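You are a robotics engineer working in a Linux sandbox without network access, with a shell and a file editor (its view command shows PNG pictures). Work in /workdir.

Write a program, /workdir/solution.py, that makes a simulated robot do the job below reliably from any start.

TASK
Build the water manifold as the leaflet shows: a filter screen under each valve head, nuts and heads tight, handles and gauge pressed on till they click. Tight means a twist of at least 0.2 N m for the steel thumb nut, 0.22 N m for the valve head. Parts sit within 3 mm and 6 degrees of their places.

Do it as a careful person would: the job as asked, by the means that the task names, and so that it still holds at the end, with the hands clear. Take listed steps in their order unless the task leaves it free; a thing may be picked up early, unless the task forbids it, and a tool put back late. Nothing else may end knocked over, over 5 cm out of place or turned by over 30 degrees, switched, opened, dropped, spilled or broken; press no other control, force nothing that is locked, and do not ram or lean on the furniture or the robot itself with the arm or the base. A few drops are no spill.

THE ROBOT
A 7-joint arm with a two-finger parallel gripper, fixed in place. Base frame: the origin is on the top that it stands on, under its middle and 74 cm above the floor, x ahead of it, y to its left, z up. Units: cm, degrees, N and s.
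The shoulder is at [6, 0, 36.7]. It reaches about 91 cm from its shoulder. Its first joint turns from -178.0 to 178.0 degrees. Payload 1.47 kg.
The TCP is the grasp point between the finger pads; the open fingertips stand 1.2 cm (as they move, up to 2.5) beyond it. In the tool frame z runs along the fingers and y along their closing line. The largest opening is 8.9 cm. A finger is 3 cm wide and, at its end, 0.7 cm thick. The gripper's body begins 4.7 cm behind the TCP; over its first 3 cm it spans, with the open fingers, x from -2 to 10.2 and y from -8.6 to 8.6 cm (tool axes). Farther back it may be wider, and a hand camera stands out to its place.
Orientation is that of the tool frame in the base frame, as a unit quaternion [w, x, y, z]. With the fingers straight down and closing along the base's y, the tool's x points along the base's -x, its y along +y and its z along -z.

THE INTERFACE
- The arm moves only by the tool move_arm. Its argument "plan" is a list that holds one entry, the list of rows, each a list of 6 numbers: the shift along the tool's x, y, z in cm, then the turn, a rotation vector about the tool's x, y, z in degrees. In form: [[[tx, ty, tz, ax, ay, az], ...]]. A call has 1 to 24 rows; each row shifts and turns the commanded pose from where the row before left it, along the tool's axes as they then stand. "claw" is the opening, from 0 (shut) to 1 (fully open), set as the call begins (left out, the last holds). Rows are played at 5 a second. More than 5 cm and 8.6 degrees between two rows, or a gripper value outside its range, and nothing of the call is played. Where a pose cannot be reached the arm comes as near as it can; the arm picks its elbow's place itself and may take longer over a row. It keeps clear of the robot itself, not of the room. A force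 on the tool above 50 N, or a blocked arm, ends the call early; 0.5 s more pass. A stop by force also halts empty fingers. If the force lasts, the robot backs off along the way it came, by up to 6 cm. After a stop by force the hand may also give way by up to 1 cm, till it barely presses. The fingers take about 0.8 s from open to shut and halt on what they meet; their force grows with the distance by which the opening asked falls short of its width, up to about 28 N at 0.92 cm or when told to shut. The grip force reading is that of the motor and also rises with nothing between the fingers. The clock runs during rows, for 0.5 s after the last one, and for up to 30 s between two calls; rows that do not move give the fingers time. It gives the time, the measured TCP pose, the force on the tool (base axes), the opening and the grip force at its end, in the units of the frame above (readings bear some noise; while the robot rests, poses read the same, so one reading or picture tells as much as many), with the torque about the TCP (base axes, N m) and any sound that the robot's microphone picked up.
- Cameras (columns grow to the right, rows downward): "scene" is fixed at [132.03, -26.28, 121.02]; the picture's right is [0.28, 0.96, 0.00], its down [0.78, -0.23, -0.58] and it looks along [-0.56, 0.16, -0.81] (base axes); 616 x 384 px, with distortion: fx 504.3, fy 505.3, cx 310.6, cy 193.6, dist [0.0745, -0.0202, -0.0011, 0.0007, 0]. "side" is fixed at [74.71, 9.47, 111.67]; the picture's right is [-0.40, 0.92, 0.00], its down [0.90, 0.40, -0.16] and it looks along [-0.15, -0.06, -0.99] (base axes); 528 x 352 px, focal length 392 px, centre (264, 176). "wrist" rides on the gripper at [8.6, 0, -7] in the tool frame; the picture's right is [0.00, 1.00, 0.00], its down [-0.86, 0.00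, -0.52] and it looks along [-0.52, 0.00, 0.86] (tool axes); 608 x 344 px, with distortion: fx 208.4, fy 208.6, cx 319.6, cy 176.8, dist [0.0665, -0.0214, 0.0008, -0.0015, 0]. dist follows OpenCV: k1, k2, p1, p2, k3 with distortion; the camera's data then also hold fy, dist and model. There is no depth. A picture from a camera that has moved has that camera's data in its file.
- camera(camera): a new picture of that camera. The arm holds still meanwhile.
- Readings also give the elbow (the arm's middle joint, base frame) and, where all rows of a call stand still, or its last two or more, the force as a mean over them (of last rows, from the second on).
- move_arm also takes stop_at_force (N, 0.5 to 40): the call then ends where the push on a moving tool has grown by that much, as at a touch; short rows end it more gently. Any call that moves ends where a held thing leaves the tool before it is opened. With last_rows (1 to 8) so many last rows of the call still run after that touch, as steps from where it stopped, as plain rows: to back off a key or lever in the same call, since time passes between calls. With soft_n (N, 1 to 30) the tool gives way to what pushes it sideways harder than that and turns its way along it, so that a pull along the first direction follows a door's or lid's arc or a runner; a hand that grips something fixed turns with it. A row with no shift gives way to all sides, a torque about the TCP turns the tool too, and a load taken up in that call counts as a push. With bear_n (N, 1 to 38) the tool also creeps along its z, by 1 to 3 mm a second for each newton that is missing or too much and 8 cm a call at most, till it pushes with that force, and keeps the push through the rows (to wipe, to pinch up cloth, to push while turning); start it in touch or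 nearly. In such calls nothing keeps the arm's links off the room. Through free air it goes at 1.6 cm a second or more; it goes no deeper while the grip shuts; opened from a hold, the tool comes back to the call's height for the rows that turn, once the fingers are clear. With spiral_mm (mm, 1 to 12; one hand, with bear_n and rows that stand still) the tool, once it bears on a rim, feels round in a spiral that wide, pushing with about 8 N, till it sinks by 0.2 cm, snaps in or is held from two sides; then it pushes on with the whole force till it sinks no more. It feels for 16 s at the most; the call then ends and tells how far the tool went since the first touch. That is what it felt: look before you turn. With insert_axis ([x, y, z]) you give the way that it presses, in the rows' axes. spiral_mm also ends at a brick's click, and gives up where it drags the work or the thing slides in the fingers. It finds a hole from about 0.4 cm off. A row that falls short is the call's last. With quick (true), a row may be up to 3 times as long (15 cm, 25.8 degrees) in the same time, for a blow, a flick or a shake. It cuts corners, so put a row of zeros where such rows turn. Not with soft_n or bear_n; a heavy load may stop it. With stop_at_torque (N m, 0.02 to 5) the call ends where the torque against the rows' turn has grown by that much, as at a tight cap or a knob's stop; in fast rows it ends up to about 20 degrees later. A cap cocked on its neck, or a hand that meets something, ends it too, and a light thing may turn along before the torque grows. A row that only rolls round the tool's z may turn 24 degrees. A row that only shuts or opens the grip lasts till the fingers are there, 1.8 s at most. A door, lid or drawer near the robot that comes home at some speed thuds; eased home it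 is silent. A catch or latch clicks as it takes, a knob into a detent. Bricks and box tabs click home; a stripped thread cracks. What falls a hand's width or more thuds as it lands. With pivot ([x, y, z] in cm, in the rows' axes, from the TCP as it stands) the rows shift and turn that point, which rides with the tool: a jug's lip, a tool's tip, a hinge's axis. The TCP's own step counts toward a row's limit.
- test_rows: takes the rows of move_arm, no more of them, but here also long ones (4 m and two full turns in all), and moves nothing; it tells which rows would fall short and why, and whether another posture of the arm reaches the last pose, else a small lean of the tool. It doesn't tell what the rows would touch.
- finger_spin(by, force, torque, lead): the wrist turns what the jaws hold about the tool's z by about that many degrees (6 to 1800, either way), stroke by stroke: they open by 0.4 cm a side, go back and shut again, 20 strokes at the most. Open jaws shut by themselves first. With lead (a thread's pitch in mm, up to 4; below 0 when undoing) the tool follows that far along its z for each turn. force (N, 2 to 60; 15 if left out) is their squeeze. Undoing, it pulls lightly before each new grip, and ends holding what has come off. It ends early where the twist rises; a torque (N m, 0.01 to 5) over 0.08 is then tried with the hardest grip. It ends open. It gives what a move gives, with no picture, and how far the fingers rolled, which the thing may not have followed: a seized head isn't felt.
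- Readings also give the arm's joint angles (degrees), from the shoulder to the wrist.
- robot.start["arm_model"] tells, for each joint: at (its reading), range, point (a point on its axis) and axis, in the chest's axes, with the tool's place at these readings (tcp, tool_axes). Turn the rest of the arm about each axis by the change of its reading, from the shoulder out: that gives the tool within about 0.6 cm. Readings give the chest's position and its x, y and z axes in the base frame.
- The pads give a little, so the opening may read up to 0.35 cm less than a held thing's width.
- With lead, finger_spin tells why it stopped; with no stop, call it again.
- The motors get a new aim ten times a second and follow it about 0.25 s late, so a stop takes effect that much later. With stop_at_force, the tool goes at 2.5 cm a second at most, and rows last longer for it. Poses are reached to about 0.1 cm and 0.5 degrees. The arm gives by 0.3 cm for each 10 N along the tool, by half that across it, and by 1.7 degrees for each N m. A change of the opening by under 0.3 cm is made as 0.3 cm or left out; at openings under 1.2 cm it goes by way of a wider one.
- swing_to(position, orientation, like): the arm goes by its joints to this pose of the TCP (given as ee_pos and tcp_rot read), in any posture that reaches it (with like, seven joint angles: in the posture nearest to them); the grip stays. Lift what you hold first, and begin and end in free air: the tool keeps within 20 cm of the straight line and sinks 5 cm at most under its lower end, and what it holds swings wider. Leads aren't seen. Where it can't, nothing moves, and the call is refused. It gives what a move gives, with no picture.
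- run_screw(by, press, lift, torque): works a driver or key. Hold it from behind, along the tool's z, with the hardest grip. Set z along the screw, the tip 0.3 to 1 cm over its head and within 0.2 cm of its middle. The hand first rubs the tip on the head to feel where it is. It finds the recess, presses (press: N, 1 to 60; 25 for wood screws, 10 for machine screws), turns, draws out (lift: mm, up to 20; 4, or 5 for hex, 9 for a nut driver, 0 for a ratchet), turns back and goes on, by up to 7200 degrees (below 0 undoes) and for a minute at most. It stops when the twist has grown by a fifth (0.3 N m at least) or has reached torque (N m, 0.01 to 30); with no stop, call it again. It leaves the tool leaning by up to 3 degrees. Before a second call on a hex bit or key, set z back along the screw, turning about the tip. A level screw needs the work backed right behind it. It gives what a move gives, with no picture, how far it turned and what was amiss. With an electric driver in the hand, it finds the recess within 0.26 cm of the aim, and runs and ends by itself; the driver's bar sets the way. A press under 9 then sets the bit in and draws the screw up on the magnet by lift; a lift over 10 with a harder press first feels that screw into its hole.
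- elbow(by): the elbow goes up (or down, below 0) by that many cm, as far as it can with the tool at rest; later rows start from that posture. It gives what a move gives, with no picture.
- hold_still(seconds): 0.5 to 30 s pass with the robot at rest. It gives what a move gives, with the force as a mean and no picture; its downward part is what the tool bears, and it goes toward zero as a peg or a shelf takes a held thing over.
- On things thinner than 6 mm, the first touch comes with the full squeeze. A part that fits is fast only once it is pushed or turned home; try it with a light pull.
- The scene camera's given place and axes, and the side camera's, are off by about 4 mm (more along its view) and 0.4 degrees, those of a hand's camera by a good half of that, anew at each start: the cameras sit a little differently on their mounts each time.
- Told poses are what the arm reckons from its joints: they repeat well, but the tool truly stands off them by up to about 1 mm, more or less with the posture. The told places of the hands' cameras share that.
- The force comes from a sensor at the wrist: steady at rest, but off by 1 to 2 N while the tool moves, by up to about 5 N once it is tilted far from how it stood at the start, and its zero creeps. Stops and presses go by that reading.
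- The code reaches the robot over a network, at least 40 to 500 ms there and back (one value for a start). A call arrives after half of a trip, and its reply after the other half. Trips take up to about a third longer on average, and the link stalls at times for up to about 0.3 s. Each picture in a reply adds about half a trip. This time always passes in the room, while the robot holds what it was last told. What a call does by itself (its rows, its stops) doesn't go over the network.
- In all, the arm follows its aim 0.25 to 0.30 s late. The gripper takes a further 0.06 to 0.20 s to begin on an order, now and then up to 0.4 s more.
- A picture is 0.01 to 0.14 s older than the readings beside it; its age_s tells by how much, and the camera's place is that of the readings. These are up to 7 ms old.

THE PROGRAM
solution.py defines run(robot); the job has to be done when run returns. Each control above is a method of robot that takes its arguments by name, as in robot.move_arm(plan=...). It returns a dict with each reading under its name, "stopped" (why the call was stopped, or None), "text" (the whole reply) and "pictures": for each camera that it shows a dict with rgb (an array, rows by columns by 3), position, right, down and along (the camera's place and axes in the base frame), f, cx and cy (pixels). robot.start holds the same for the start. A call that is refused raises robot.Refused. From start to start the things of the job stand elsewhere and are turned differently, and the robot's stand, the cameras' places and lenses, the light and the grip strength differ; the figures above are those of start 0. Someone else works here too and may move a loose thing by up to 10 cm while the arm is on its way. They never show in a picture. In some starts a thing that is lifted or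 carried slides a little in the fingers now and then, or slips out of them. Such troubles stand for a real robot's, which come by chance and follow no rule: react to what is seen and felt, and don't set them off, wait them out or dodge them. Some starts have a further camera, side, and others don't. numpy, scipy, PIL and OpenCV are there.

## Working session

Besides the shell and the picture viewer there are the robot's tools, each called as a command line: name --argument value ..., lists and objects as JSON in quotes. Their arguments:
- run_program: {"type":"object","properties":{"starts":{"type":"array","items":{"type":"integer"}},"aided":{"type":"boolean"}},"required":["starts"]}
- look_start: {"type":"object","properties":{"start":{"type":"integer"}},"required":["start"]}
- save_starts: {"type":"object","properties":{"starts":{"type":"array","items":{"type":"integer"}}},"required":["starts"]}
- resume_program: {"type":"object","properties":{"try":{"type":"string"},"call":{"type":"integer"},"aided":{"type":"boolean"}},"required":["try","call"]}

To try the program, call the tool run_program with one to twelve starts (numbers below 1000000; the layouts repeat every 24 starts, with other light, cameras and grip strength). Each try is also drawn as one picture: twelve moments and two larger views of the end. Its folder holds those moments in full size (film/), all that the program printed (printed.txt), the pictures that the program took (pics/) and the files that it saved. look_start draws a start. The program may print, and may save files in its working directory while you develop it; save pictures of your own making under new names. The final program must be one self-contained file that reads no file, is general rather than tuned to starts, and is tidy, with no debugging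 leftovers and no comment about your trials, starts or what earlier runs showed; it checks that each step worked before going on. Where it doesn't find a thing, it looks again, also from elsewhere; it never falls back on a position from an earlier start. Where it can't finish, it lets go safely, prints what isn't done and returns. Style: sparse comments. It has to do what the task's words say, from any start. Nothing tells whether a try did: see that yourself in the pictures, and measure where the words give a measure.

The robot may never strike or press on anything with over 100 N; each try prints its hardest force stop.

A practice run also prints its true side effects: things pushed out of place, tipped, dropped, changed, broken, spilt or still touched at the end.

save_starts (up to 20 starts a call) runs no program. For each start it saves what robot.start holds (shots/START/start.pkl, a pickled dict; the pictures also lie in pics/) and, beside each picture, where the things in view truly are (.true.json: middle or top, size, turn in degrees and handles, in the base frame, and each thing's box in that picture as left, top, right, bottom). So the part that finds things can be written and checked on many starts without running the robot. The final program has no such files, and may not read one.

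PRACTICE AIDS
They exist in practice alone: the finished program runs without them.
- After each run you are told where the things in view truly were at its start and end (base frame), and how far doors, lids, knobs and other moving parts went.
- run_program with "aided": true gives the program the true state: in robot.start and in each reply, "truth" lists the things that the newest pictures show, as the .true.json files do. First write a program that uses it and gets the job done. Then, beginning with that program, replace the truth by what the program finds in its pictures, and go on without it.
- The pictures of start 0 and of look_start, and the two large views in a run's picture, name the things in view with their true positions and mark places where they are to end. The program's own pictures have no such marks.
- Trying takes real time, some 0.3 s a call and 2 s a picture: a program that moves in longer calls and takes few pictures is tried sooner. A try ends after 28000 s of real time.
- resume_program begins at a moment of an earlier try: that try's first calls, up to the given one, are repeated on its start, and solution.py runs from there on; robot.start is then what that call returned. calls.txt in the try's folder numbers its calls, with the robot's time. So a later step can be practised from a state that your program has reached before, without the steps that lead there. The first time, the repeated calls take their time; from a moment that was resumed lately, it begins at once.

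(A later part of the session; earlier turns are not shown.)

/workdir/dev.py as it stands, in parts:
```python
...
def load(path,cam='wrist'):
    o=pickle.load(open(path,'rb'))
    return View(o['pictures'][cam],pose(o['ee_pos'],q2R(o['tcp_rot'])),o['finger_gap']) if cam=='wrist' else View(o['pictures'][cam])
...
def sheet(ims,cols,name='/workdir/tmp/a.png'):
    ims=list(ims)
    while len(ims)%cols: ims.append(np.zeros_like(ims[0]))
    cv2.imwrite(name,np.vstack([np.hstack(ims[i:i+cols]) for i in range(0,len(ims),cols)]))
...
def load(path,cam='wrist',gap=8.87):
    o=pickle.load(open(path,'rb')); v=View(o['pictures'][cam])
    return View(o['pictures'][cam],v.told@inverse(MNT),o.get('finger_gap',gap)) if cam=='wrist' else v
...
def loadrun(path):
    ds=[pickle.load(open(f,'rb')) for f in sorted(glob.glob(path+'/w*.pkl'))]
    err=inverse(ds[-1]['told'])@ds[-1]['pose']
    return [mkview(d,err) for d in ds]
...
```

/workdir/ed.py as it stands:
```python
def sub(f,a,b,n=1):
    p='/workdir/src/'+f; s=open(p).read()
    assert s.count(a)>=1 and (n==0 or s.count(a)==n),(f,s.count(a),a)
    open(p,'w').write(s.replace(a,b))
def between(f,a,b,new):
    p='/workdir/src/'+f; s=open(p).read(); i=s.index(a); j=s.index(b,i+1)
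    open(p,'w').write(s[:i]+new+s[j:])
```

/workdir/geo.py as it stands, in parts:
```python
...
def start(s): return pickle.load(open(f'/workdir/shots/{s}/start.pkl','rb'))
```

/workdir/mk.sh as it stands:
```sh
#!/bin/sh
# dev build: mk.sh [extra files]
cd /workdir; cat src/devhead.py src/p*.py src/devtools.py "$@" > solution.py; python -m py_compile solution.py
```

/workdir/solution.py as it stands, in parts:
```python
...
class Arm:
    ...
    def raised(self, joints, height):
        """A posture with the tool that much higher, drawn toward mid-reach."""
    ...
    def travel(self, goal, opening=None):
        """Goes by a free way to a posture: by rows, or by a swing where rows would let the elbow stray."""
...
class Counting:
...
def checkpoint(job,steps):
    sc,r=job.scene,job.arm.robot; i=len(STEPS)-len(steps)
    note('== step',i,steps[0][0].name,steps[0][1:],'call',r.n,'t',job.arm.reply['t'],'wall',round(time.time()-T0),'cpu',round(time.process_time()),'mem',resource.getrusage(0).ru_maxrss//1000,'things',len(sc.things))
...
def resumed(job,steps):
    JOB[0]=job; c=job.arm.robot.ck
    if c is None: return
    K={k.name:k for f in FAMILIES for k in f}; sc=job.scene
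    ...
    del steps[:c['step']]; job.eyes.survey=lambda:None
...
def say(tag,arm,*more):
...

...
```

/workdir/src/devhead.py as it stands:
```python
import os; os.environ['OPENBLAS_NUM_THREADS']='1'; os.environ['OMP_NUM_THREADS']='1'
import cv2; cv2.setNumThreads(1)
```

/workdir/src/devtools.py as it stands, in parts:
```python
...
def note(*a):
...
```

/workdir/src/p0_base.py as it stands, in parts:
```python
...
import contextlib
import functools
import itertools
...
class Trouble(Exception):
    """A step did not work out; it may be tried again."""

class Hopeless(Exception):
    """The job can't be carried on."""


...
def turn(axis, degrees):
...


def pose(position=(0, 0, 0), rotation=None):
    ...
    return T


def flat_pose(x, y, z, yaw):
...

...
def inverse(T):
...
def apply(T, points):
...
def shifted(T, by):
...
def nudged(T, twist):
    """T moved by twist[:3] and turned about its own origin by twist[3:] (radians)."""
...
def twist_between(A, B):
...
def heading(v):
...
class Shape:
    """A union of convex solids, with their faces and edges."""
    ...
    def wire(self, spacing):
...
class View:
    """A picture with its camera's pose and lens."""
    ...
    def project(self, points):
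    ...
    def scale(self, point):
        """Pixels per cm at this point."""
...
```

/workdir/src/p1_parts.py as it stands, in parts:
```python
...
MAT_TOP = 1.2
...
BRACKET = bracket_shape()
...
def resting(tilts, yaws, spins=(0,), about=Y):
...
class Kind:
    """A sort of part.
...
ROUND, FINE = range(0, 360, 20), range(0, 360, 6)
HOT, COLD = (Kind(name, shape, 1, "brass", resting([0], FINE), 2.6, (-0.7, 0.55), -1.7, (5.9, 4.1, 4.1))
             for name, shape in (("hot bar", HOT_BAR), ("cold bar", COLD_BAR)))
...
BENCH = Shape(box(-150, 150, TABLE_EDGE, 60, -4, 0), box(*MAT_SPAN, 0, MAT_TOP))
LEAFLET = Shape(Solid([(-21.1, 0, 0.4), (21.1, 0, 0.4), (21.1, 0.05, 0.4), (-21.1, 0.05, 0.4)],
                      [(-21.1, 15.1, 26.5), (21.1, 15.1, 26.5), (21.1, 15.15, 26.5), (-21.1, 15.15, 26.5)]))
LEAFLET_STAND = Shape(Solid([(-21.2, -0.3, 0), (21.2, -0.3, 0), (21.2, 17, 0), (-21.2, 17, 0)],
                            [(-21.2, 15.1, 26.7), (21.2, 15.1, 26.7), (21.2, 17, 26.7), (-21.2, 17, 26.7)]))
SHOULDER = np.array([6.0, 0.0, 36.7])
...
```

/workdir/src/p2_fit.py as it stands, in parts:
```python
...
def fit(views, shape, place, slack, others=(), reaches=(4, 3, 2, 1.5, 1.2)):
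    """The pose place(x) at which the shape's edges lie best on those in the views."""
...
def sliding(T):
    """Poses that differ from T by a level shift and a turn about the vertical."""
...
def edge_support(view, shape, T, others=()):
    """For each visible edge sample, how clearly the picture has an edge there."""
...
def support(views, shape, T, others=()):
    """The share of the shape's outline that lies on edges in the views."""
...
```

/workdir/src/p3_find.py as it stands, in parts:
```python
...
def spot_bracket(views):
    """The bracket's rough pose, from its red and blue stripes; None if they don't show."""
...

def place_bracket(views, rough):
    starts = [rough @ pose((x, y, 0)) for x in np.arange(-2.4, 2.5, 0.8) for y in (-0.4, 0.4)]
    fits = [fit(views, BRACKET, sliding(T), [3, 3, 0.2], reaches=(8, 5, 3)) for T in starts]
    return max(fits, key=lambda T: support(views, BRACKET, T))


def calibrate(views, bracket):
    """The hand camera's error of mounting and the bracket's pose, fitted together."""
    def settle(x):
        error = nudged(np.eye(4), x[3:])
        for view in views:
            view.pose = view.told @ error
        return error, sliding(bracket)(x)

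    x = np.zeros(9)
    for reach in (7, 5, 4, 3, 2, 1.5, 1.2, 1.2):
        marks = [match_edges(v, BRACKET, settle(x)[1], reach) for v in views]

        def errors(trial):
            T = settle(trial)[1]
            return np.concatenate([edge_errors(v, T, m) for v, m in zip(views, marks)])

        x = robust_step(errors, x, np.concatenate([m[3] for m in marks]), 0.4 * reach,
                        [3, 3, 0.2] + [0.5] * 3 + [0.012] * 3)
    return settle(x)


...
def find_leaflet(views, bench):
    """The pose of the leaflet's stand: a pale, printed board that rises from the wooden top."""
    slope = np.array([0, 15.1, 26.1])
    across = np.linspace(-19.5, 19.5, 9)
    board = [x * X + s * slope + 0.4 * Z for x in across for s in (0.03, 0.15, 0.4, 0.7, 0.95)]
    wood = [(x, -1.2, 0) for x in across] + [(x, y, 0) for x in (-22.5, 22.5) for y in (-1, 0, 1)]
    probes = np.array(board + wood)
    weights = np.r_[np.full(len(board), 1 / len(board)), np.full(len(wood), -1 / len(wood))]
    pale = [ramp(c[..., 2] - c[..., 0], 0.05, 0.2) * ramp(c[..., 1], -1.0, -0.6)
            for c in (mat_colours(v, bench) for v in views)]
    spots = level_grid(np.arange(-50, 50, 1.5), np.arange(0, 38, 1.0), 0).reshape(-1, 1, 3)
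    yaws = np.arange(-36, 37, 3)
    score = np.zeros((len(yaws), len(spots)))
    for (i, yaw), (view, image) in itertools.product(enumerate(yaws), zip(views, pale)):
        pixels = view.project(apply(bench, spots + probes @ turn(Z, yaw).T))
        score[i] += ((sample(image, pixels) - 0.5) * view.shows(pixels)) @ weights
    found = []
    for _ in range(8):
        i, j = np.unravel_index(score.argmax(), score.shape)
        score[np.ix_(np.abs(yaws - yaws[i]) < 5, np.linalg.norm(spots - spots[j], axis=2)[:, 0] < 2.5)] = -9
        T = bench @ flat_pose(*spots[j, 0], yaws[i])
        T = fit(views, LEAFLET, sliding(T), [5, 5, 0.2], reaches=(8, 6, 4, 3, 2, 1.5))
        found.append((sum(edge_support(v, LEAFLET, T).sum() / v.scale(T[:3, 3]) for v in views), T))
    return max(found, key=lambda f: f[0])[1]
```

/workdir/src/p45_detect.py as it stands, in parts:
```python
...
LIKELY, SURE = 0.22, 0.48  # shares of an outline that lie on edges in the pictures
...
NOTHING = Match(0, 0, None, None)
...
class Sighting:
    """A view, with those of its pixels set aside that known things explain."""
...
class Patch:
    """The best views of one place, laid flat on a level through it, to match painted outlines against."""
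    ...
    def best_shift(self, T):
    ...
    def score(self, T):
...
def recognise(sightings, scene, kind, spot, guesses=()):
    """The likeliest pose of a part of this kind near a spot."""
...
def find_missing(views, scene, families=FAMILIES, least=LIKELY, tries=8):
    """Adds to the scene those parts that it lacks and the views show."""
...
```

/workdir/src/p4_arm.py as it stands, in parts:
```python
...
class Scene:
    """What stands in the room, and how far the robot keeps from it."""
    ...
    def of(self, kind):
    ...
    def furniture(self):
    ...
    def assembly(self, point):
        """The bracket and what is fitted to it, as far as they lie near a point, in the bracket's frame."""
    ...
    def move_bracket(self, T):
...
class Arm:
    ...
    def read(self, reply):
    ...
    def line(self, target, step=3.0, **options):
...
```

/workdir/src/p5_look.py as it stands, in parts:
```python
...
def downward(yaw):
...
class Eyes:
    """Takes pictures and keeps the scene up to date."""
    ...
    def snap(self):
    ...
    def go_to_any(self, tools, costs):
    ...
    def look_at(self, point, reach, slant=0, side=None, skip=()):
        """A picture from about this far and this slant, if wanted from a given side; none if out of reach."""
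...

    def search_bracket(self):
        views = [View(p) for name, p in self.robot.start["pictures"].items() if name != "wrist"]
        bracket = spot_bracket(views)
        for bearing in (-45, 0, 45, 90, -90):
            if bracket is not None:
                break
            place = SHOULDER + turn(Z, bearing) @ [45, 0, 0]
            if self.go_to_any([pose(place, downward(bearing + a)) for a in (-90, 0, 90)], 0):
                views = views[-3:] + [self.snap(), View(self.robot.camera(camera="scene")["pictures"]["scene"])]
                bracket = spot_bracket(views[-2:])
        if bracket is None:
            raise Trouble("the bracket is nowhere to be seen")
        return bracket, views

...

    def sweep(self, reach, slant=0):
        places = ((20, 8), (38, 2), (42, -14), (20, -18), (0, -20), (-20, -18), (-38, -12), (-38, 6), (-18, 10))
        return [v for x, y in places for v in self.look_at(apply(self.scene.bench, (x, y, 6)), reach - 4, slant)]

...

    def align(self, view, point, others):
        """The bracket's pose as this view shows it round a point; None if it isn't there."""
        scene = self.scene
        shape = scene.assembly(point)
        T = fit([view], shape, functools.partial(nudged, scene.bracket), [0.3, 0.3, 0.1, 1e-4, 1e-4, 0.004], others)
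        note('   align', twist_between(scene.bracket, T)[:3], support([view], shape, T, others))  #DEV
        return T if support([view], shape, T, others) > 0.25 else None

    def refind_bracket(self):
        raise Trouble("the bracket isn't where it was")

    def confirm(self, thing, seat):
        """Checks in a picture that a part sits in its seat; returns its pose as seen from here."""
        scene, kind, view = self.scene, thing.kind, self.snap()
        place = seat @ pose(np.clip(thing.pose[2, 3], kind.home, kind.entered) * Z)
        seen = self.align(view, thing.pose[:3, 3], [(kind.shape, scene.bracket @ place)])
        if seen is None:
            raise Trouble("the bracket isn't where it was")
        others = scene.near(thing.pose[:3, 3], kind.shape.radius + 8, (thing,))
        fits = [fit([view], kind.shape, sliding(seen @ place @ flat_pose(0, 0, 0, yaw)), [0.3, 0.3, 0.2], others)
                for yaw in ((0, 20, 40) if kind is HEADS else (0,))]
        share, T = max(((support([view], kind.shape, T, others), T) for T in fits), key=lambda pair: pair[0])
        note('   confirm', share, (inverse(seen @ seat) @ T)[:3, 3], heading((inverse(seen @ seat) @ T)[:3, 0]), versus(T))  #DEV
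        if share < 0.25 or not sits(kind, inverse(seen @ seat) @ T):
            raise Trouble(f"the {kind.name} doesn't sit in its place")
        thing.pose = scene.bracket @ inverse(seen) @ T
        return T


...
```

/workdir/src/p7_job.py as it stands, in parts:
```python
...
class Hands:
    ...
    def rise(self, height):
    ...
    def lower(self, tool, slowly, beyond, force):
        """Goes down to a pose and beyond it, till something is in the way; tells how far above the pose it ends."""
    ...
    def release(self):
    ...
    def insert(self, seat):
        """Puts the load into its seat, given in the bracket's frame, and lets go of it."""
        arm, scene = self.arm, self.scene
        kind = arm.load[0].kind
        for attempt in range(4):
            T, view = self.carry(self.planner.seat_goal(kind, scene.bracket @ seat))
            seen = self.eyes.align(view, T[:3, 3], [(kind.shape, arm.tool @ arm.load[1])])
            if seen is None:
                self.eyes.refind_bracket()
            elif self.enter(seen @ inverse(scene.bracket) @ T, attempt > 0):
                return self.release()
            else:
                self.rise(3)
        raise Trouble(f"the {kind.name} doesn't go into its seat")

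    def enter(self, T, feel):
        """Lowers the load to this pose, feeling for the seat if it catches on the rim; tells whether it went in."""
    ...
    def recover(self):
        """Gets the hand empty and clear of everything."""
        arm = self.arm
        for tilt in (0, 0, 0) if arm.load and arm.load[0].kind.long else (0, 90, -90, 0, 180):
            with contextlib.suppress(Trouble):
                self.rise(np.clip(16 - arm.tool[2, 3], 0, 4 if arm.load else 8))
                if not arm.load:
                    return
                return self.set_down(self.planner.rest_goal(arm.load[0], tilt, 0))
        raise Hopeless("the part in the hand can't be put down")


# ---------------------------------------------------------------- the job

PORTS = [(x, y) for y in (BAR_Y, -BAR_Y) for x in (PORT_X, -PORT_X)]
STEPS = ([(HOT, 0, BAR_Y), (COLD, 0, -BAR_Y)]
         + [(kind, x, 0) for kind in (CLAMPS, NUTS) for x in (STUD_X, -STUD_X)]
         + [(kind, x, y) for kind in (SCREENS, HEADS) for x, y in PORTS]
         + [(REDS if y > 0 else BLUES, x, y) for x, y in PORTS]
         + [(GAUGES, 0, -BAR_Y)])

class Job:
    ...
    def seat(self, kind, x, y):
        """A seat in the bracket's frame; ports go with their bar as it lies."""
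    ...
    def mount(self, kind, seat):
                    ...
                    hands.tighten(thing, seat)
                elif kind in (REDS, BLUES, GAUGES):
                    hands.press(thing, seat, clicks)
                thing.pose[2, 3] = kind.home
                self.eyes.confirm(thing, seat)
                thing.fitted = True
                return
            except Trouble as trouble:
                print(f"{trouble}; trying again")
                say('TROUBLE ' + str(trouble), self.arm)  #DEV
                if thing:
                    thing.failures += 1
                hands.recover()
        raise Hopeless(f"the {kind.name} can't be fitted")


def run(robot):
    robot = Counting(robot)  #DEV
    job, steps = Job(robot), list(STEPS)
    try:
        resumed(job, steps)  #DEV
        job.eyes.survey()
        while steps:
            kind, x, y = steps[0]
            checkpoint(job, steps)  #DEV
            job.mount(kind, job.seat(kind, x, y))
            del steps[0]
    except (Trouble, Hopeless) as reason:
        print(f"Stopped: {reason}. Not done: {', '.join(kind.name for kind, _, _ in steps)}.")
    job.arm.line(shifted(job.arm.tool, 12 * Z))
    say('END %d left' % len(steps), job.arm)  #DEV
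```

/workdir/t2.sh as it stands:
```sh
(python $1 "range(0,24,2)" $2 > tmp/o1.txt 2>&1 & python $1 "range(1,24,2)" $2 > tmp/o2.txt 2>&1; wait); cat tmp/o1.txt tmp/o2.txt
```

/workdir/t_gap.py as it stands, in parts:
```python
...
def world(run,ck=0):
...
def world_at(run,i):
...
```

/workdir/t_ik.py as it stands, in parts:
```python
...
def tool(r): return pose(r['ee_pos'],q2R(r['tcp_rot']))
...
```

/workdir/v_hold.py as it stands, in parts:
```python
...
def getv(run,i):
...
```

run_program --starts '[2]' --aided true

```text
start 2: the program ran to its end; ended at 4 s after 3 calls; force stops 0; side effects: none; picture: runs/021_start2/film.png
truly, at the start (base frame, cm): manifold bracket middle [30.1, 29.2, 4.5], turned 93.0 degrees; hot water bar middle [22.1, -7.8, 3.2], turned -75.0 degrees; cold water bar middle [29.8, -0.1, 3.4], turned 93.0 degrees; clamp bar middle [37.5, -4.5, 1.9], turned -177.0 degrees; clamp bar middle [47.0, -12.9, 1.7], turned 22.0 degrees; filter screen middle [45.4, 73.1, 1.3], turned 43.0 degrees; filter screen middle [40.5, 58.5, 2.5], turned 56.0 degrees; steel thumb nut middle [46.0, 33.3, 2.1], turned -68.0 degrees; steel thumb nut middle [48.5, 9.1, 2.1], turned 9.0 degrees; valve head middle [49.2, 43.3, 1.4], turned 60.0 degrees; valve head middle [47.3, 56.5, 2.0], turned -84.0 degrees; valve head middle [45.2, 50.8, 2.8], turned 50.0 degrees; valve head middle [31.5, 66.0, 2.8], turned -133.0 degrees; red valve handle middle [28.7, 47.3, 2.1], turned 19.0 degrees; blue valve handle middle [35.1, 73.5, 0.9], turned 80.0 degrees; pressure gauge middle [48.1, 17.3, 3.2], turned -82.0 degrees
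truly, at the end (base frame, cm): manifold bracket middle [30.1, 29.2, 4.5], turned 93.0 degrees; hot water bar middle [22.1, -7.8, 3.2], turned -75.0 degrees; cold water bar middle [29.8, -0.1, 3.4], turned 93.0 degrees; clamp bar middle [37.5, -4.5, 1.9], turned -177.0 degrees; clamp bar middle [47.0, -12.9, 1.7], turned 22.0 degrees; filter screen middle [45.4, 73.1, 1.3], turned 43.0 degrees; filter screen middle [40.5, 58.5, 2.5], turned 56.0 degrees; steel thumb nut middle [46.0, 33.3, 2.1], turned -68.0 degrees; steel thumb nut middle [48.5, 9.1, 2.1], turned 9.0 degrees; valve head middle [49.2, 43.3, 1.4], turned 60.0 degrees; valve head middle [47.3, 56.5, 2.0], turned -84.0 degrees; valve head middle [45.2, 50.8, 2.8], turned 50.0 degrees; valve head middle [31.5, 66.0, 2.8], turned -133.0 degrees; red valve handle middle [28.7, 47.3, 2.1], turned 19.0 degrees; blue valve handle middle [35.1, 73.5, 0.9], turned 80.0 degrees; pressure gauge middle [48.1, 17.3, 3.2], turned -82.0 degrees
```

```bash
cd /workdir && cat runs/021_start2/log.txt | cut -c1-600; python v_hold.py 021_start2 "range($(ls runs/021_start2/w*.pkl | wc -l))"
```

```text
 -1 shoulder [-52.63   1.52  36.7 ] leaflet in bench [20.3   3.92  0.  ] -22.12
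  0 []
```

View /workdir/tmp/a.png

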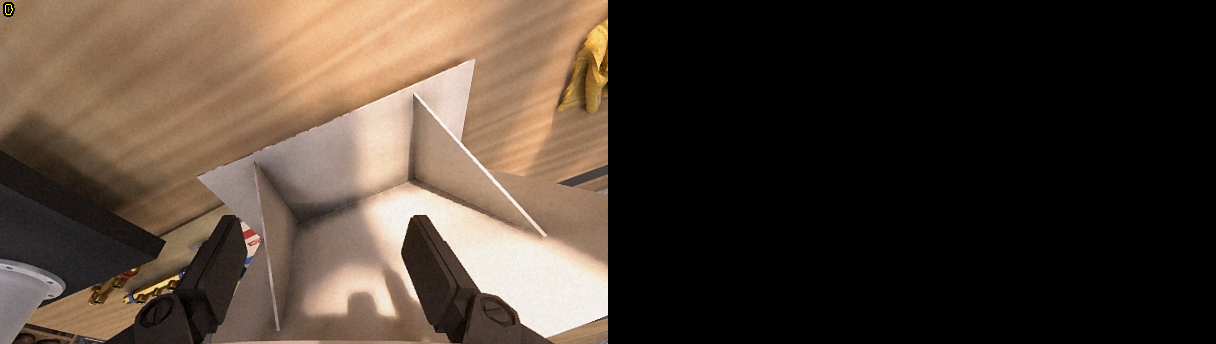

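```bash
cd /workdir && cat > t9.py <<'E'
from v_hold import *
np.set_printoptions(precision=2,suppress=True)
c=pickle.load(open('tmp/det2.pkl','rb')); L=c['leaflet']; B=c['bench']
V=[load('shots/2/start.pkl',n) for n in('scene','side')]+[getv('021_start2',0)]
print(support(V,LEAFLET,L))
for z in (0,1,2,4,7,10):
    T=fit(V[:2],LEAFLET,lambda x:nudged(shifted(L,z*Z),np.r_[x[:3],0,0,x[3]]),[5,5,5,.2],reaches=(12,8,6,4,3,2,1.5)); print(z,(inverse(B)@T)[:3,3],heading((inverse(B)@T)[:3,0]),support(V[:2],LEAFLET,T))
W=loadrun('runs/016_start26')
ims=[]
for v in [V[2],W[0],W[2],W[4]]:
    im=np.ascontiguousarray(v.rgb[:,:,::-1])
    for S,T,col in ((LEAFLET_STAND,L,(255,0,255)),(Shape(BENCH.solids[1]),B,(0,255,0))):
      p=apply(T,S.wire(.5)); p=p[(p-v.eye)@v.pose[:3,2]>3]
      for u in v.project(p):
        if 0<u[0]<607 and 0<u[1]<343: im[int(u[1]),int(u[0])]=col
    ims.append(im)
sheet(ims,2)
print([(n,apply(inverse(B),T[:3,3]).round(1).tolist()) for n,T,_ in c['things']])
E
python t9.py
```

```text
0.1389741254804859
0 [22.32  1.87  3.61] -17.9321611472838 0.3618813394316622
1 [22.31  1.88  3.6 ] -17.936491619391496 0.3639983237687666
2 [22.32  1.86  3.62] -17.935562127034558 0.36163017139106857
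4 [22.39  1.74  3.69] -17.970800421652342 0.364175141686274
7 [21.99  2.43  7.62] -22.305734457526324 0.14271488805222465
10 [21.26  3.75 10.52] -26.276908481754486 0.1365192661273862
[('cold bar', [-29.3, 1.9, 2.7]), ('hot bar', [-36.4, 8.9, 2.5]), ('gauge', [-12.9, -17.8, 3.2]), ('clamp bar', [-34.0, -6.1, 1.9]), ('clamp bar', [-43.0, -15.0, 1.8]), ('red handle', [18.2, 0.0, 2.1]), ('blue handle', [44.0, -7.8, 0.9]), ('valve head', [13.0, -20.3, 1.3]), ('valve head', [20.7, -16.7, 2.7]), ('valve head', [26.3, -19.1, 2.0]), ('valve head', [36.7, -3.8, 2.8]), ('ring', [7.0, -14.8, 1.9]), ('thumb nut', [3.2, -16.5, 2.1]), ('thumb nut', [-21.0, -17.7, 2.2]), ('filter screen', [28.7, -12.3, 2.5]), ('filter screen', [43.0, -18.0, 1.3])]
```

View /workdir/tmp/a.png

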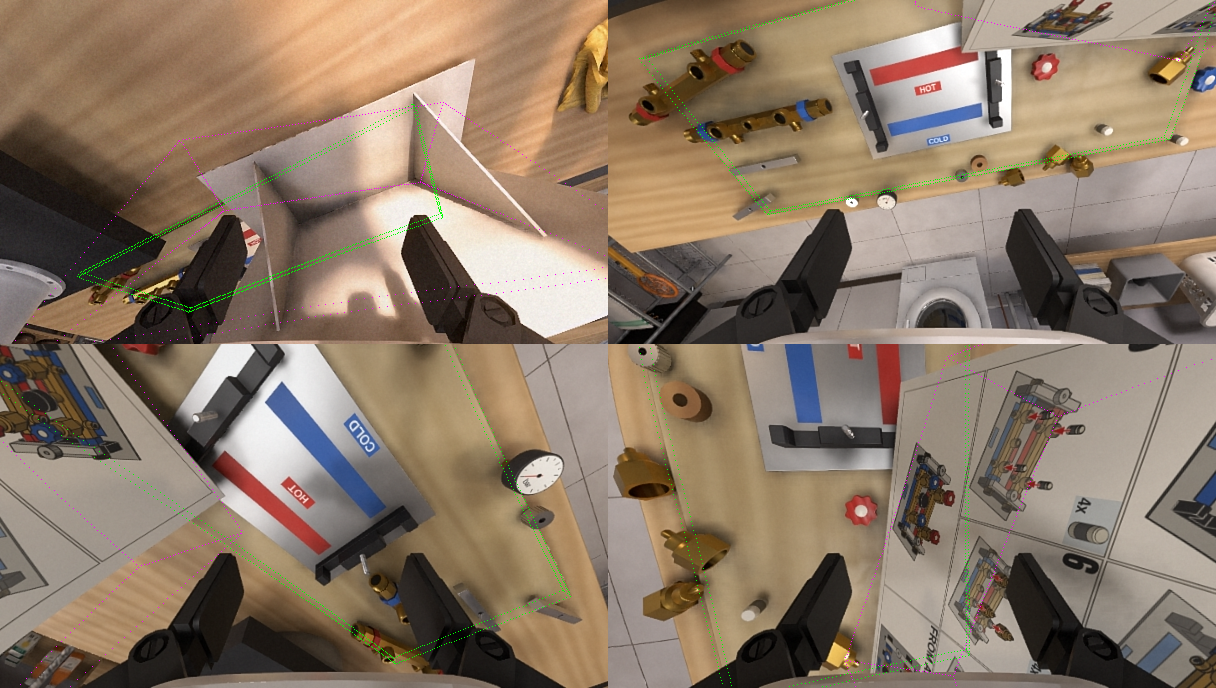

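```bash
cd /workdir
python - <<'E'
from ed import *
sub('p0_base.py','''class Hopeless(''','''class Displaced(Trouble):
    """The bracket isn't where it was."""


class Hopeless(''')
sub('p0_base.py','import functools','import copy\nimport functools')
f='p3_find.py'
between(f,"def place_bracket(","def calibrate(",'''def place_bracket(views, guesses, shape=BRACKET):
    starts = [T @ pose((x, y, 0)) for T in guesses for x in np.arange(-2.4, 2.5, 0.8) for y in (-0.4, 0.4)]
    fits = [fit(views, shape, sliding(T), [3, 3, 0.2], reaches=(8, 5, 3)) for T in starts]
    return max(fits, key=lambda T: support(views, shape, T))


''')
s=open('src/'+f).read(); i=s.index("    found = []\n    for _ in range(8)")
open('src/'+f,'w').write(s[:i]+'''
    def traced(T):
        return sum(edge_support(v, LEAFLET, T).sum() / v.scale(T[:3, 3]) for v in views)

    def settled(T, play):
        return fit(views, LEAFLET, functools.partial(nudged, T), [5, 5, play, 1e-5, 1e-5, 0.2],
                   reaches=(8, 6, 4, 3, 2, 1.5))

    found = []
    for _ in range(8):
        i, j = np.unravel_index(score.argmax(), score.shape)
        score[np.ix_(np.abs(yaws - yaws[i]) < 5, np.linalg.norm(spots - spots[j], axis=2)[:, 0] < 2.5)] = -9
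        found.append(settled(bench @ flat_pose(*spots[j, 0], yaws[i]), 1e-3))
    level = max(found, key=traced)
    toward = views[0].eye - level[:3, 3]
    propped = max((settled(shifted(level, z * toward / toward[2]), 5) for z in (2, 4, 6)), key=traced)
    return propped if traced(propped) > 1.3 * traced(level) else level
''')
f='p5_look.py'
between(f,"    def search_bracket(self):","    def sweep(self",'''    def search_bracket(self, views):
        """The bracket's rough pose, from these views or else from new ones, and the views."""
        bracket = spot_bracket(views)
        for bearing in (-45, 0, 45, 90, -90):
            if bracket is not None:
                break
            place = SHOULDER + turn(Z, bearing) @ [45, 0, 0]
            if self.go_to_any([pose(place, downward(bearing + a)) for a in (-90, 0, 90)], 0):
                views = [View(self.robot.camera(camera="scene")["pictures"]["scene"]), self.snap()] + views[:3]
                bracket = spot_bracket(views[:2])
        if bracket is None:
            raise Hopeless("the bracket is nowhere to be seen")
        return bracket, views

    def circle_bracket(self, far_views):
        """Views of the bracket from above with the hand turned different ways; finds the leaflet on the way."""
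        scene, views = self.scene, []
        bearing, way = heading(scene.bracket[:3, 3] - SHOULDER), np.copysign(1, -self.arm.joints[6])
        for height, yaw in ((34, 120), (17, 90), (17, 0), (17, -90)):
            if len(views) < 2:
                scene.leaflet = find_leaflet(far_views + views, scene.bench)
            tools = [pose(apply(scene.bracket, (0, -y, height + up)), downward(bearing + way * yaw))
                     for y in (2, 7, 12) for up in (0, 5, 10)]
            if self.go_to_any(tools, 3 * np.arange(len(tools))):
                views.append(self.snap())
        return views

    def survey(self):
        """Finds the bracket, calibrates the hand camera on it and looks for the parts."""
        arm, scene = self.arm, self.scene
        arm.line(shifted(arm.tool, max(0, 35 - arm.tool[2, 3]) * Z), 4.5)
        at_start = [View(p) for name, p in self.robot.start["pictures"].items() if name != "wrist"]
        for at_hand in (at_start, [], []):
            scene.bracket, far_views = self.search_bracket(at_hand)
            scene.bench = scene.bracket
            views = self.circle_bracket(far_views)
            if len(views) > 2:
                self.mount_error, bracket = calibrate(views, place_bracket(views[:2], [scene.bracket]))
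                note('calibrated', [round(support([v], BRACKET, bracket, scene.furniture()), 2) for v in views])  #DEV
                if all(support([v], BRACKET, bracket, scene.furniture()) > LIKELY for v in views):
                    break
        else:
            raise Hopeless("the bracket can't be seen well from above")
        scene.bench = scene.bracket = bracket
        scene.leaflet = find_leaflet(far_views + views, bracket)
        find_missing(views + self.sweep(27), scene)

''')
between(f,"    def align(self","    def confirm(self",'''    def align(self, view, point, others):
        """The bracket's pose as this view shows it round a point."""
        scene = self.scene
        shape = scene.assembly(point)
        T = fit([view], shape, functools.partial(nudged, scene.bracket), [0.3, 0.3, 0.1, 1e-4, 1e-4, 0.004], others)
        note('   align', twist_between(scene.bracket, T)[:3], support([view], shape, T, others))  #DEV
        if support([view], shape, T, others) < LIKELY:
            raise Displaced("the bracket isn't where it was")
        return T

    def refind_bracket(self):
        """Finds the bracket anew: by its stripes, or by the hot bar once that covers them."""
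        scene = self.scene
        over = apply(scene.bracket, 20 * Z)
        views = [v for side in (0, 120, 240) for v in self.look_at(over - 12 * Z, 24, 15, side)]
        guesses = [scene.bracket, spot_bracket(views)]
        bare = copy.copy(scene)
        bare.things = []
        for bar in (t for t in scene.of(HOT) if t.fitted and views):
            match = recognise([Sighting(v, bare) for v in views], bare, HOT, bar.pose[:3, 3] - 1.2 * Z)
            if match.kind:
                T = match.pose @ inverse(bar.pose) @ scene.bracket
                guesses.append(flat_pose(*T[:2, 3], 0, heading(T[:3, 0])))
        if views:
            scene.move_bracket(place_bracket(views, [T for T in guesses if T is not None], scene.assembly(over)))

''')
sub(f,'''        if seen is None:
            raise Trouble("the bracket isn't where it was")
''','')
j='p7_job.py'
between(j,"            if seen is None:","        raise Trouble(f\"the {kind.name} doesn't go",'''            if self.enter(seen @ inverse(scene.bracket) @ T, attempt > 0):
                return self.release()
            self.rise(3)
''')
sub(j,'''                hands.recover()
''','''                hands.recover()
                if isinstance(trouble, Displaced):
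                    self.eyes.refind_bracket()
''')
E
cat > t10.py <<'E'
from t_gap import *
np.set_printoptions(precision=2)
class R: pass
for run,pics in (('018_start15',[127,128]),('018_start15',[0,1,2])):
  for mv in ((0,0,0,0),(6,3,0,8),(-4,-7,0,-15),(1,.8,0,2)):
    sc,arm=world_at(run,pics[0]) if pics[0] else world(run); B=sc.bracket.copy(); sc.move_bracket(B@flat_pose(*mv))
    e=Eyes(None,arm,sc); V=[getv(run,i) for i in pics]; err=pickle.load(open('runs/%s/ck00.pkl'%run,'rb'))['err']
    for v in V: v.pose=v.told@err
    it=iter([V,[],[]]); e.look_at=lambda *a:next(it); t0=time.time(); e.refind_bracket(); print(pics,mv,twist_between(B,sc.bracket),round(time.time()-t0))
for r in sorted(glob.glob('runs/01[5678]_*')):
    run=r[5:]; V=[getv(run,i) for i in range(4)]; d=getv(run,5).d; err=inverse(d['told'])@d['pose']
    if 'bracket' not in d: continue
    for v in V: v.pose=v.told@err
    print(run,np.array([support([v],BRACKET,d['bracket']) for v in V]),end='; ')
E
python t10.py
```

```text
[127, 128] (0, 0, 0, 0) [-0.12  0.03  0.    0.    0.    0.  ] 4
[127, 128] (6, 3, 0, 8) [-9.11  0.94  0.   -0.   -0.   -3.05] 6
[127, 128] (-4, -7, 0, -15) [ 7.42 -1.14  0.    0.    0.   -0.29] 4
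[127, 128] (1, 0.8, 0, 2) [-0.13  0.09  0.    0.    0.    0.  ] 4
[0, 1, 2] (0, 0, 0, 0) [-0.  0.  0.  0.  0. -0.] 4
[0, 1, 2] (6, 3, 0, 8) [-0.    0.01  0.    0.    0.   -0.  ] 4
[0, 1, 2] (-4, -7, 0, -15) [-0.    0.01  0.    0.    0.   -0.  ] 4
[0, 1, 2] (1, 0.8, 0, 2) [-0.    0.01  0.    0.    0.   -0.  ] 4
015_start24 [0.67 0.61 0.61 0.61]; 015_start25 [0.61 0.57 0.62 0.59]; 015_start27 [0.75 0.7  0.71 0.7 ]; 015_start28 [0.72 0.68 0.69 0.68]; 015_start29 [0.64 0.63 0.63 0.67]; 015_start30 [0.71 0.7  0.71 0.72]; 015_start31 [0.69 0.65 0.69 0.6 ]; 015_start32 [0.69 0.67 0.65 0.62]; 015_start33 [0.69 0.68 0.72 0.65]; 015_start34 [0.66 0.63 0.63 0.62]; 015_start35 [0.54 0.52 0.6  0.51]; 015_start36 [0.72 0.67 0.66 0.65]; 016_start26 [0.61 0.66 0.65 0.66]; 016_start37 [0.58 0.58 0.56 0.54]; 016_start39 [0.66 0.63 0.67 0.66]; 016_start40 [0.74 0.7  0.71 0.68]; 016_start41 [0.68 0.65 0.68 0.64]; 016_start42 [0.66 0.63 0.65 0.61]; 016_start43 [0.66 0.64 0.69 0.67]; 016_start44 [0.62 0.59 0.62 0.57]; 016_start46 [0.72 0.71 0.67 0.69]; 017_start0 [0.75 0.71 0.7  0.71]; 017_start10 [0.63 0.6  0.59 0.61]; 017_start3 [0.56 0.55 0.53 0.48]; 017_start6 [0.69 0.66 0.68 0.66]; 018_start1 [0.66 0.69 0.7  0.7 ]; 018_start11 [0.67 0.66 0.72 0.65]; 018_start14 [0.71 0.7  0.72 0.7 ]; 018_start15 [0.66 0.66 0.64 0.62]; 018_start21 [0.67 0.66 0.69 0.68]; 018_start22 [0.71 0.67 0.66 0.67]; 018_start23 [0.66 0.63 0.65 0.59]; 018_start4 [0.66 0.65 0.67 0.64]; 018_start5 [0.56 0.56 0.54 0.52]; 018_start7 [0.7  0.65 0.67 0.66]; 018_start8 [0.59 0.58 0.62 0.63]; 018_start9 [0.6  0.57 0.61 0.63]; 
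```

```bash
cd /workdir && python - <<'E'
from ed import *
f='p5_look.py'
between(f,"    def refind_bracket(self","    def confirm(self",'''    def refind_bracket(self):
        """Looks for the bracket, with what is fitted to it, round its former place."""
        scene = self.scene
        centre = apply(scene.bracket, MAT_TOP * Z)
        views = [v for side in (0, 120, 240) for v in self.look_at(centre + 8 * Z, 24, 15, side)]
        manifold = Kind("manifold", scene.assembly(centre + 30 * Z), 1, "black", resting([0], FINE))
        bare = copy.copy(scene)
        bare.things, bare.bracket = [], shifted(scene.bracket, 500 * X)
        match = recognise([Sighting(v, bare) for v in views], bare, manifold, centre) if views else NOTHING
        if match.support > LIKELY:
            rough = flat_pose(*match.pose[:2, 3], 0, heading(match.pose[:3, 0]))
            scene.move_bracket(place_bracket(views, [scene.bracket, rough], manifold.shape))

''')
sub(f,"scene.furniture()) > LIKELY for v in views):","scene.furniture()) > 0.3 for v in views):")
E
sed -i '/^for r in sorted/,$d' t10.py; sed -i "s/('018_start15',\[0,1,2\]))/('018_start15',[0,1,2]),('018_start22',[161,162]))/" t10.py; python t10.py
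```

```text
Traceback (most recent call last):
  File "/workdir/t10.py", line 9, in <module>
    it=iter([V,[],[]]); e.look_at=lambda *a:next(it); t0=time.time(); e.refind_bracket(); print(pics,mv,twist_between(B,sc.bracket),round(time.time()-t0))
                                                                      ~~~~~~~~~~~~~~~~^^
  File "/workdir/src/p5_look.py", line 245, in refind_bracket
    match = recognise([Sighting(v, bare) for v in views], bare, manifold, centre) if views else NOTHING
            ~~~~~~~~~^^^^^^^^^^^^^^^^^^^^^^^^^^^^^^^^^^^^^^^^^^^^^^^^^^^^^^^^^^^^
  File "/workdir/src/p45_detect.py", line 154, in recognise
    trials = [patch.best_shift(pose((*spot[:2], level - (shape.corners @ R[2]).min()), R))
              ~~~~~~~~~~~~~~~~^^^^^^^^^^^^^^^^^^^^^^^^^^^^^^^^^^^^^^^^^^^^^^^^^^^^^^^^^^^^
  File "/workdir/src/p45_detect.py", line 127, in best_shift
    _, score, _, cell = cv2.minMaxLoc(self.scores(T))
                                      ~~~~~~~~~~~^^^
  File "/workdir/src/p45_detect.py", line 123, in scores
    total = sum(cv2.matchTemplate(m, self.template(v.eye, T), cv2.TM_CCORR) for v, m in zip(self.views, self.maps))
  File "/workdir/src/p45_detect.py", line 123, in <genexpr>
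    total = sum(cv2.matchTemplate(m, self.template(v.eye, T), cv2.TM_CCORR) for v, m in zip(self.views, self.maps))
                                     ~~~~~~~~~~~~~^^^^^^^^^^
  File "/workdir/src/p45_detect.py", line 116, in template
    cv2.polylines(canvas, [h for h, _ in hulls], True, -0.5 * layers[-1], 5, shift=3)
    ~~~~~~~~~~~~~^^^^^^^^^^^^^^^^^^^^^^^^^^^^^^^^^^^^^^^^^^^^^^^^^^^^^^^^^^^^^^^^^^^^
cv2.error: OpenCV(4.12.0) :-1: error: (-5:Bad argument) in function 'polylines'
> Overload resolution failed:
>  - Scalar value for argument 'color' is longer than 4
>  - Scalar value for argument 'color' is longer than 4
```

```bash
cd /workdir && python - <<'E'
from ed import *
f='p5_look.py'
between(f,"        manifold = Kind(","    def confirm(self",'''        shape = scene.assembly(centre + 30 * Z)
        paints = ("black", "brass") if any(t.fitted for t in scene.things) else ("black", "red", "blue")
        marks = Kind("bracket", Shape(*(s for s in shape.solids if s.colour in paints)), 1, "black", [])
        bare = Scene()
        bare.bench, bare.leaflet = scene.bench, scene.leaflet
        patch = Patch([Sighting(v, bare) for v in views], marks, centre + 2 * Z, 14)
        if patch.views:
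            rough = max((patch.best_shift(scene.bracket @ flat_pose(0, 0, 0, yaw)) for yaw in range(-88, 89, 4)),
                        key=operator.itemgetter(0))[1]
            scene.move_bracket(place_bracket(views, [scene.bracket, rough], shape))

''')
sub('p0_base.py','import copy\n','')
E
python t10.py
```

```text
[127, 128] (0, 0, 0, 0) [-0.12  0.03  0.    0.    0.    0.  ] 4
[127, 128] (6, 3, 0, 8) [-0.13  0.09  0.    0.    0.    0.  ] 4
[127, 128] (-4, -7, 0, -15) [ 7.42 -1.14  0.    0.    0.   -0.29] 3
[127, 128] (1, 0.8, 0, 2) [-0.13  0.09  0.    0.    0.    0.  ] 3
[0, 1, 2] (0, 0, 0, 0) [-0.  0.  0.  0.  0. -0.] 3
[0, 1, 2] (6, 3, 0, 8) [-0.    0.01  0.    0.    0.   -0.  ] 3
[0, 1, 2] (-4, -7, 0, -15) [-0.    0.01  0.    0.    0.   -0.  ] 3
[0, 1, 2] (1, 0.8, 0, 2) [-0.    0.01  0.    0.    0.   -0.  ] 3
[161, 162] (0, 0, 0, 0) [-0.09 -0.01  0.    0.    0.    0.  ] 4
[161, 162] (6, 3, 0, 8) [-7.5   3.25  0.    0.    0.    0.12] 4
[161, 162] (-4, -7, 0, -15) [ 19.68 -11.1    0.    -0.    -0.    -1.58] 5
[161, 162] (1, 0.8, 0, 2) [-0.1  -0.01  0.    0.    0.    0.  ] 4
```

```bash
cd /workdir && python - <<'E'
from ed import *
f='p5_look.py'
between(f,"        paints = (\"black\", \"brass\")","    def confirm(self",'''        bare = Scene()
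        bare.bench, bare.leaflet = scene.bench, scene.leaflet
        guesses = [scene.bracket]
        for paints in (("black", "red", "blue"), ("red", "blue"), ("black", "brass")):
            marks = Kind("bracket", Shape(*(s for s in shape.solids if s.colour in paints)), 1, paints[0], [])
            patch = Patch([Sighting(v, bare) for v in views], marks, centre + 2 * Z, 14)
            turned = (scene.bracket @ flat_pose(0, 0, 0, yaw) for yaw in range(-60, 61, 4))
            if patch.views:
                guesses.append(max(map(patch.best_shift, turned), key=operator.itemgetter(0))[1])
        if views:
            scene.move_bracket(place_bracket(views, guesses, shape))

''')
E
python t10.py
```

```text
[127, 128] (0, 0, 0, 0) [-0.12  0.03  0.    0.    0.    0.  ] 7
[127, 128] (6, 3, 0, 8) [-0.13  0.09  0.    0.    0.    0.  ] 7
[127, 128] (-4, -7, 0, -15) [ 7.42 -1.14  0.    0.    0.   -0.29] 6
[127, 128] (1, 0.8, 0, 2) [-0.13  0.09  0.    0.    0.    0.  ] 6
[0, 1, 2] (0, 0, 0, 0) [-0.  0.  0.  0.  0. -0.] 6
[0, 1, 2] (6, 3, 0, 8) [-0.    0.01  0.    0.    0.   -0.  ] 6
[0, 1, 2] (-4, -7, 0, -15) [-0.    0.01  0.    0.    0.   -0.  ] 6
[0, 1, 2] (1, 0.8, 0, 2) [-0.    0.01  0.    0.    0.   -0.  ] 6
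[161, 162] (0, 0, 0, 0) [-0.09 -0.01  0.    0.    0.    0.  ] 8
[161, 162] (6, 3, 0, 8) [-7.5   3.25  0.    0.    0.    0.12] 6
[161, 162] (-4, -7, 0, -15) [ 8.25  0.95  0.    0.    0.   -0.27] 9
[161, 162] (1, 0.8, 0, 2) [-0.1  -0.01  0.    0.    0.    0.  ] 8
```

```bash
cd /workdir && python v_hold.py 018_start15 "[127,128]"; cat > t11.py <<'E'
from t_gap import *
np.set_printoptions(precision=2)
run,pics='018_start15',[127,128]
sc,arm=world_at(run,127); B=sc.bracket.copy(); sc.move_bracket(B@flat_pose(-4,-7,0,-15)); V=[getv(run,i) for i in pics]
centre=apply(sc.bracket,MAT_TOP*Z); shape=sc.assembly(centre+30*Z); bare=Scene(); bare.bench,bare.leaflet=sc.bench,sc.leaflet
for paints in (("black", "red", "blue"), ("red", "blue"), ("black", "brass"),("brass","red","blue")):
    marks=Kind("b",Shape(*(s for s in shape.solids if s.colour in paints)),1,paints[0],[])
    p=Patch([Sighting(v,bare) for v in V],marks,centre+2*Z,14)
    r=sorted((p.best_shift(sc.bracket@flat_pose(0,0,0,y)) for y in range(-60,61,4)),key=lambda t:-t[0])
    print(paints,len(p.views),[(round(s,1),twist_between(B,T)[[0,1,5]]) for s,T in r[:3]])
print(support(V,shape,B),support(V,shape,sc.bracket))
E
python t11.py
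```

```text
('black', 'red', 'blue') 2 [(-5.5, array([ 21.15, -12.13,   0.16])), (-5.7, array([ 21.15, -11.33,   0.23])), (-5.8, array([ 21.15, -12.53,   0.09]))]
('red', 'blue') 2 [(-3.9, array([21.15, -4.53, -0.89])), (-4.0, array([21.15, -4.93, -0.82])), (-4.0, array([ 21.15, -17.73,   0.37]))]
('black', 'brass') 2 [(-6.4, array([ 21.15, -11.73,   0.16])), (-6.6, array([ 21.15, -11.33,   0.23])), (-6.7, array([ 21.15, -10.13,   0.3 ]))]
('brass', 'red', 'blue') 2 [(-5.8, array([ 21.15, -17.73,   0.09])), (-5.9, array([ 21.15, -17.73,   0.16])), (-6.1, array([ 21.15, -17.73,   0.23]))]
0.4910046218045122 0.07463754284383632
```

View /workdir/tmp/a.png

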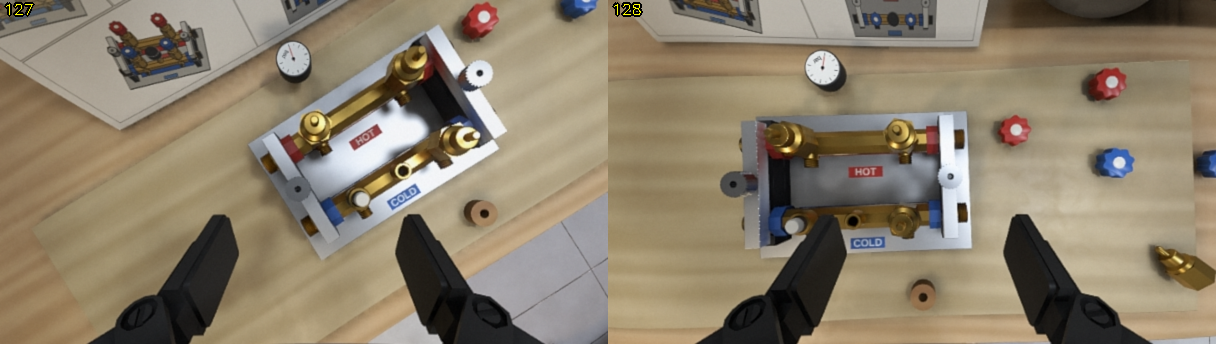

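```bash
cd /workdir && python - <<'E'
from ed import *
f='p5_look.py'
between(f,"        guesses = [scene.bracket]\n","    def confirm(self",'''        marks = Shape(*(s for s in shape.solids if s.colour in ("steel", "black", "brass")))
        patch = Patch([Sighting(v, bare) for v in views], Kind("bracket", marks, 1, "pale", []), centre, 14)
        if patch.views:
            turned = (scene.bracket @ flat_pose(0, 0, 0, yaw) for yaw in range(-80, 81, 4))
            rough = max(map(patch.best_shift, turned), key=operator.itemgetter(0))[1]
            scene.move_bracket(place_bracket(views, [scene.bracket, rough], shape))

''')
j='p7_job.py'
s=open('src/'+j).read(); i=s.index("def run(robot):")
open('src/'+j,'w').write(s[:i]+'''def run(robot):
    robot = Counting(robot)  #DEV
    job, steps = Job(robot), list(STEPS)
    try:
        resumed(job, steps)  #DEV
        job.eyes.survey()
        while steps:
            kind, x, y = steps[0]
            checkpoint(job, steps)  #DEV
            job.mount(kind, job.seat(kind, x, y))
            print(f"Fitted: {kind.name}")
            del steps[0]
    except (Hopeless, robot.Refused) as reason:
        print(f"Stopping: {reason}")
    finally:
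        job.hands.withdraw()
        print("Not done: " + ", ".join(kind.name for kind, _, _ in steps) if steps else "The manifold is built.")
        say('END %d left' % len(steps), job.arm)  #DEV
''')
sub(j,'''        raise Hopeless("the part in the hand can't be put down")
''','''        raise Hopeless("the part in the hand can't be put down")

    def withdraw(self):
        """Lowers what may still be held till it rests, lets go and takes the hand up."""
        arm = self.arm
        with contextlib.suppress(Trouble):
            if arm.load:
                self.lower(shifted(arm.tool, -arm.tool[2, 3] * Z), 15, 0, 3)
                self.release()
        arm.travel(arm.raised(arm.joints, 16))
''')
sub(j,'''print(f"{trouble}; trying again")''','''print(f"Trying again: {trouble}")''')
E
python t10.py
cat > final.sh <<'E'
#!/bin/sh
# final build
cd /workdir; cat src/p*.py | grep -v '#DEV$' > solution.py; python -m py_compile solution.py; awk 'length>120{print FILENAME": "FNR": "length}' solution.py; wc solution.py
E
chmod +x final.sh; ./final.sh; ./mk.sh; grep "== step" runs/018_start5/log.txt | tail -1;  grep "== step" runs/018_start4/log.txt | tail -1
```

```text
[127, 128] (0, 0, 0, 0) [-0.12  0.03  0.    0.    0.    0.  ] 4
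[127, 128] (6, 3, 0, 8) [-0.13  0.09  0.    0.    0.    0.  ] 4
[127, 128] (-4, -7, 0, -15) [-0.13  0.09  0.    0.    0.    0.  ] 4
[127, 128] (1, 0.8, 0, 2) [-0.12  0.09  0.    0.    0.    0.  ] 4
[0, 1, 2] (0, 0, 0, 0) [-0.  0.  0.  0.  0. -0.] 3
[0, 1, 2] (6, 3, 0, 8) [-0.    0.01  0.    0.    0.   -0.  ] 3
[0, 1, 2] (-4, -7, 0, -15) [-0.    0.01  0.    0.    0.   -0.  ] 3
[0, 1, 2] (1, 0.8, 0, 2) [-0.    0.01  0.    0.    0.   -0.  ] 3
[161, 162] (0, 0, 0, 0) [-0.09 -0.01  0.    0.    0.    0.  ] 4
[161, 162] (6, 3, 0, 8) [-0.04 -0.04  0.    0.    0.    0.01] 4
[161, 162] (-4, -7, 0, -15) [-0.09 -0.01  0.    0.    0.    0.  ] 4
[161, 162] (1, 0.8, 0, 2) [-0.1  -0.01  0.    0.    0.    0.  ] 4
solution.py: 781: 121
solution.py: 1324: 122
solution.py: 1342: 121
solution.py: 1642: 122
solution.py: 1687: 123
 1924 11363 92225 solution.py
 30 == step 3 clamp bar (-10.3, 0) call 83 t 206.9 wall 436 cpu 71 mem 204 things 20
 81 == step 10 valve head (5.5, 4.4) call 239 t 801.9 wall 1243 cpu 89 mem 235 things 20
```

```bash
cd /workdir && cat > t12.py <<'E'
from v_hold import *
np.set_printoptions(precision=1,suppress=True)
for L in eval(sys.argv[1]):
    c=pickle.load(open(f'tmp/det{L}.pkl','rb')); B=c['bench']; st=pickle.load(open(f'shots/{L}/start.pkl','rb'))
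    V=[View(p) for n,p in st['pictures'].items() if n!='wrist']; rough=spot_bracket(V)
    run=[r for r in sorted(glob.glob('runs/01[5678]_*')) if int(r.split('start')[1])%24==L][-1][5:]
    W=[getv(run,i) for i in range(4)]
    print(L,len(V),*[(inverse(c['leaflet'])@find_leaflet(v,b))[:3,3] for v,b in((V,rough),(V+W[:1],rough),(V+W,B))])
E
timeout 560 sh t2.sh t12.py | sed 's/  */ /g'
```

```text
0 2 [-0.2 0.1 0. ] [-0.1 -0. -0. ] [-0.5 -0.1 -0. ]
2 2 [ 7. -1.5 -0. ] [ 6.7 -0.1 0. ] [-5.3 0.1 -0. ]
4 2 [-0.4 0.4 -0. ] [-0.4 0.4 -0. ] [ 0.2 0.3 -0. ]
6 2 [ 1.1 -0.4 1. ] [0.7 0.2 0. ] [ 1.2 -0.7 1. ]
8 2 [0.3 0.6 0. ] [0.3 0.6 0. ] [0.1 0.1 0. ]
10 2 [-1.1 0.5 0. ] [-0.7 -0. -0. ] [-0.7 -0.1 -0. ]
12 2 [-0.2 -1.1 0. ] [-0. -0.1 -0. ] [-0. -0. 0.]
14 2 [-0.7 -0.4 0. ] [-0.7 -0.4 0. ] [ 0.2 0. -0. ]
16 2 [-0.3 0. -0. ] [-0. -0.1 -0. ] [-0. 0. -0.]
18 2 [-0.6 0.9 0. ] [0. 1. 0.] [ 0. -0. 0.]
20 2 [-1.8 -0.3 -0. ] [-1.9 -0.1 0. ] [-1.9 -0. 0. ]
22 2 [0.3 0.9 0. ] [-0. -0.2 -0. ] [ 0.2 -0.5 -0. ]
1 2 [ 0.5 -1. 0. ] [ 0.3 -0.1 0. ] [ 0.3 -0. 0. ]
3 2 [0.9 0.9 0. ] [ 0.6 0.1 -0. ] [0.5 0.1 0. ]
5 2 [0. 0.5 0. ] [-0. 0.5 0. ] [ 0.2 0.5 -0. ]
7 2 [ 1.9 0.6 -0. ] [ 0.1 0.5 -0. ] [1.7 0.1 0. ]
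9 2 [0.3 0.4 0. ] [0.3 0.4 0. ] [-0.1 0.1 0. ]
11 2 [-0.3 0.5 0. ] [-0.3 0.5 0. ] [-0. -0.6 0. ]
13 2 [-0.3 1.6 -0. ] [-0.2 1.6 0. ] [-0. 0. 0.]
15 2 [ 1.4 -0.3 0. ] [ 0.5 0.2 -0. ] [-0.1 -0.3 0. ]
17 2 [-0.1 -0.7 -0. ] [ 0.2 -0.1 0. ] [ 0.2 -0. 0. ]
19 2 [0.1 0.7 0. ] [0.1 0.7 0. ] [0.3 0.4 0. ]
21 2 [0.1 0.2 0. ] [0.1 0.2 0. ] [ 0. -0. 0.]
23 2 [ 0.2 0.1 -0. ] [0.1 0.3 0. ] [0.2 0.4 0. ]
```

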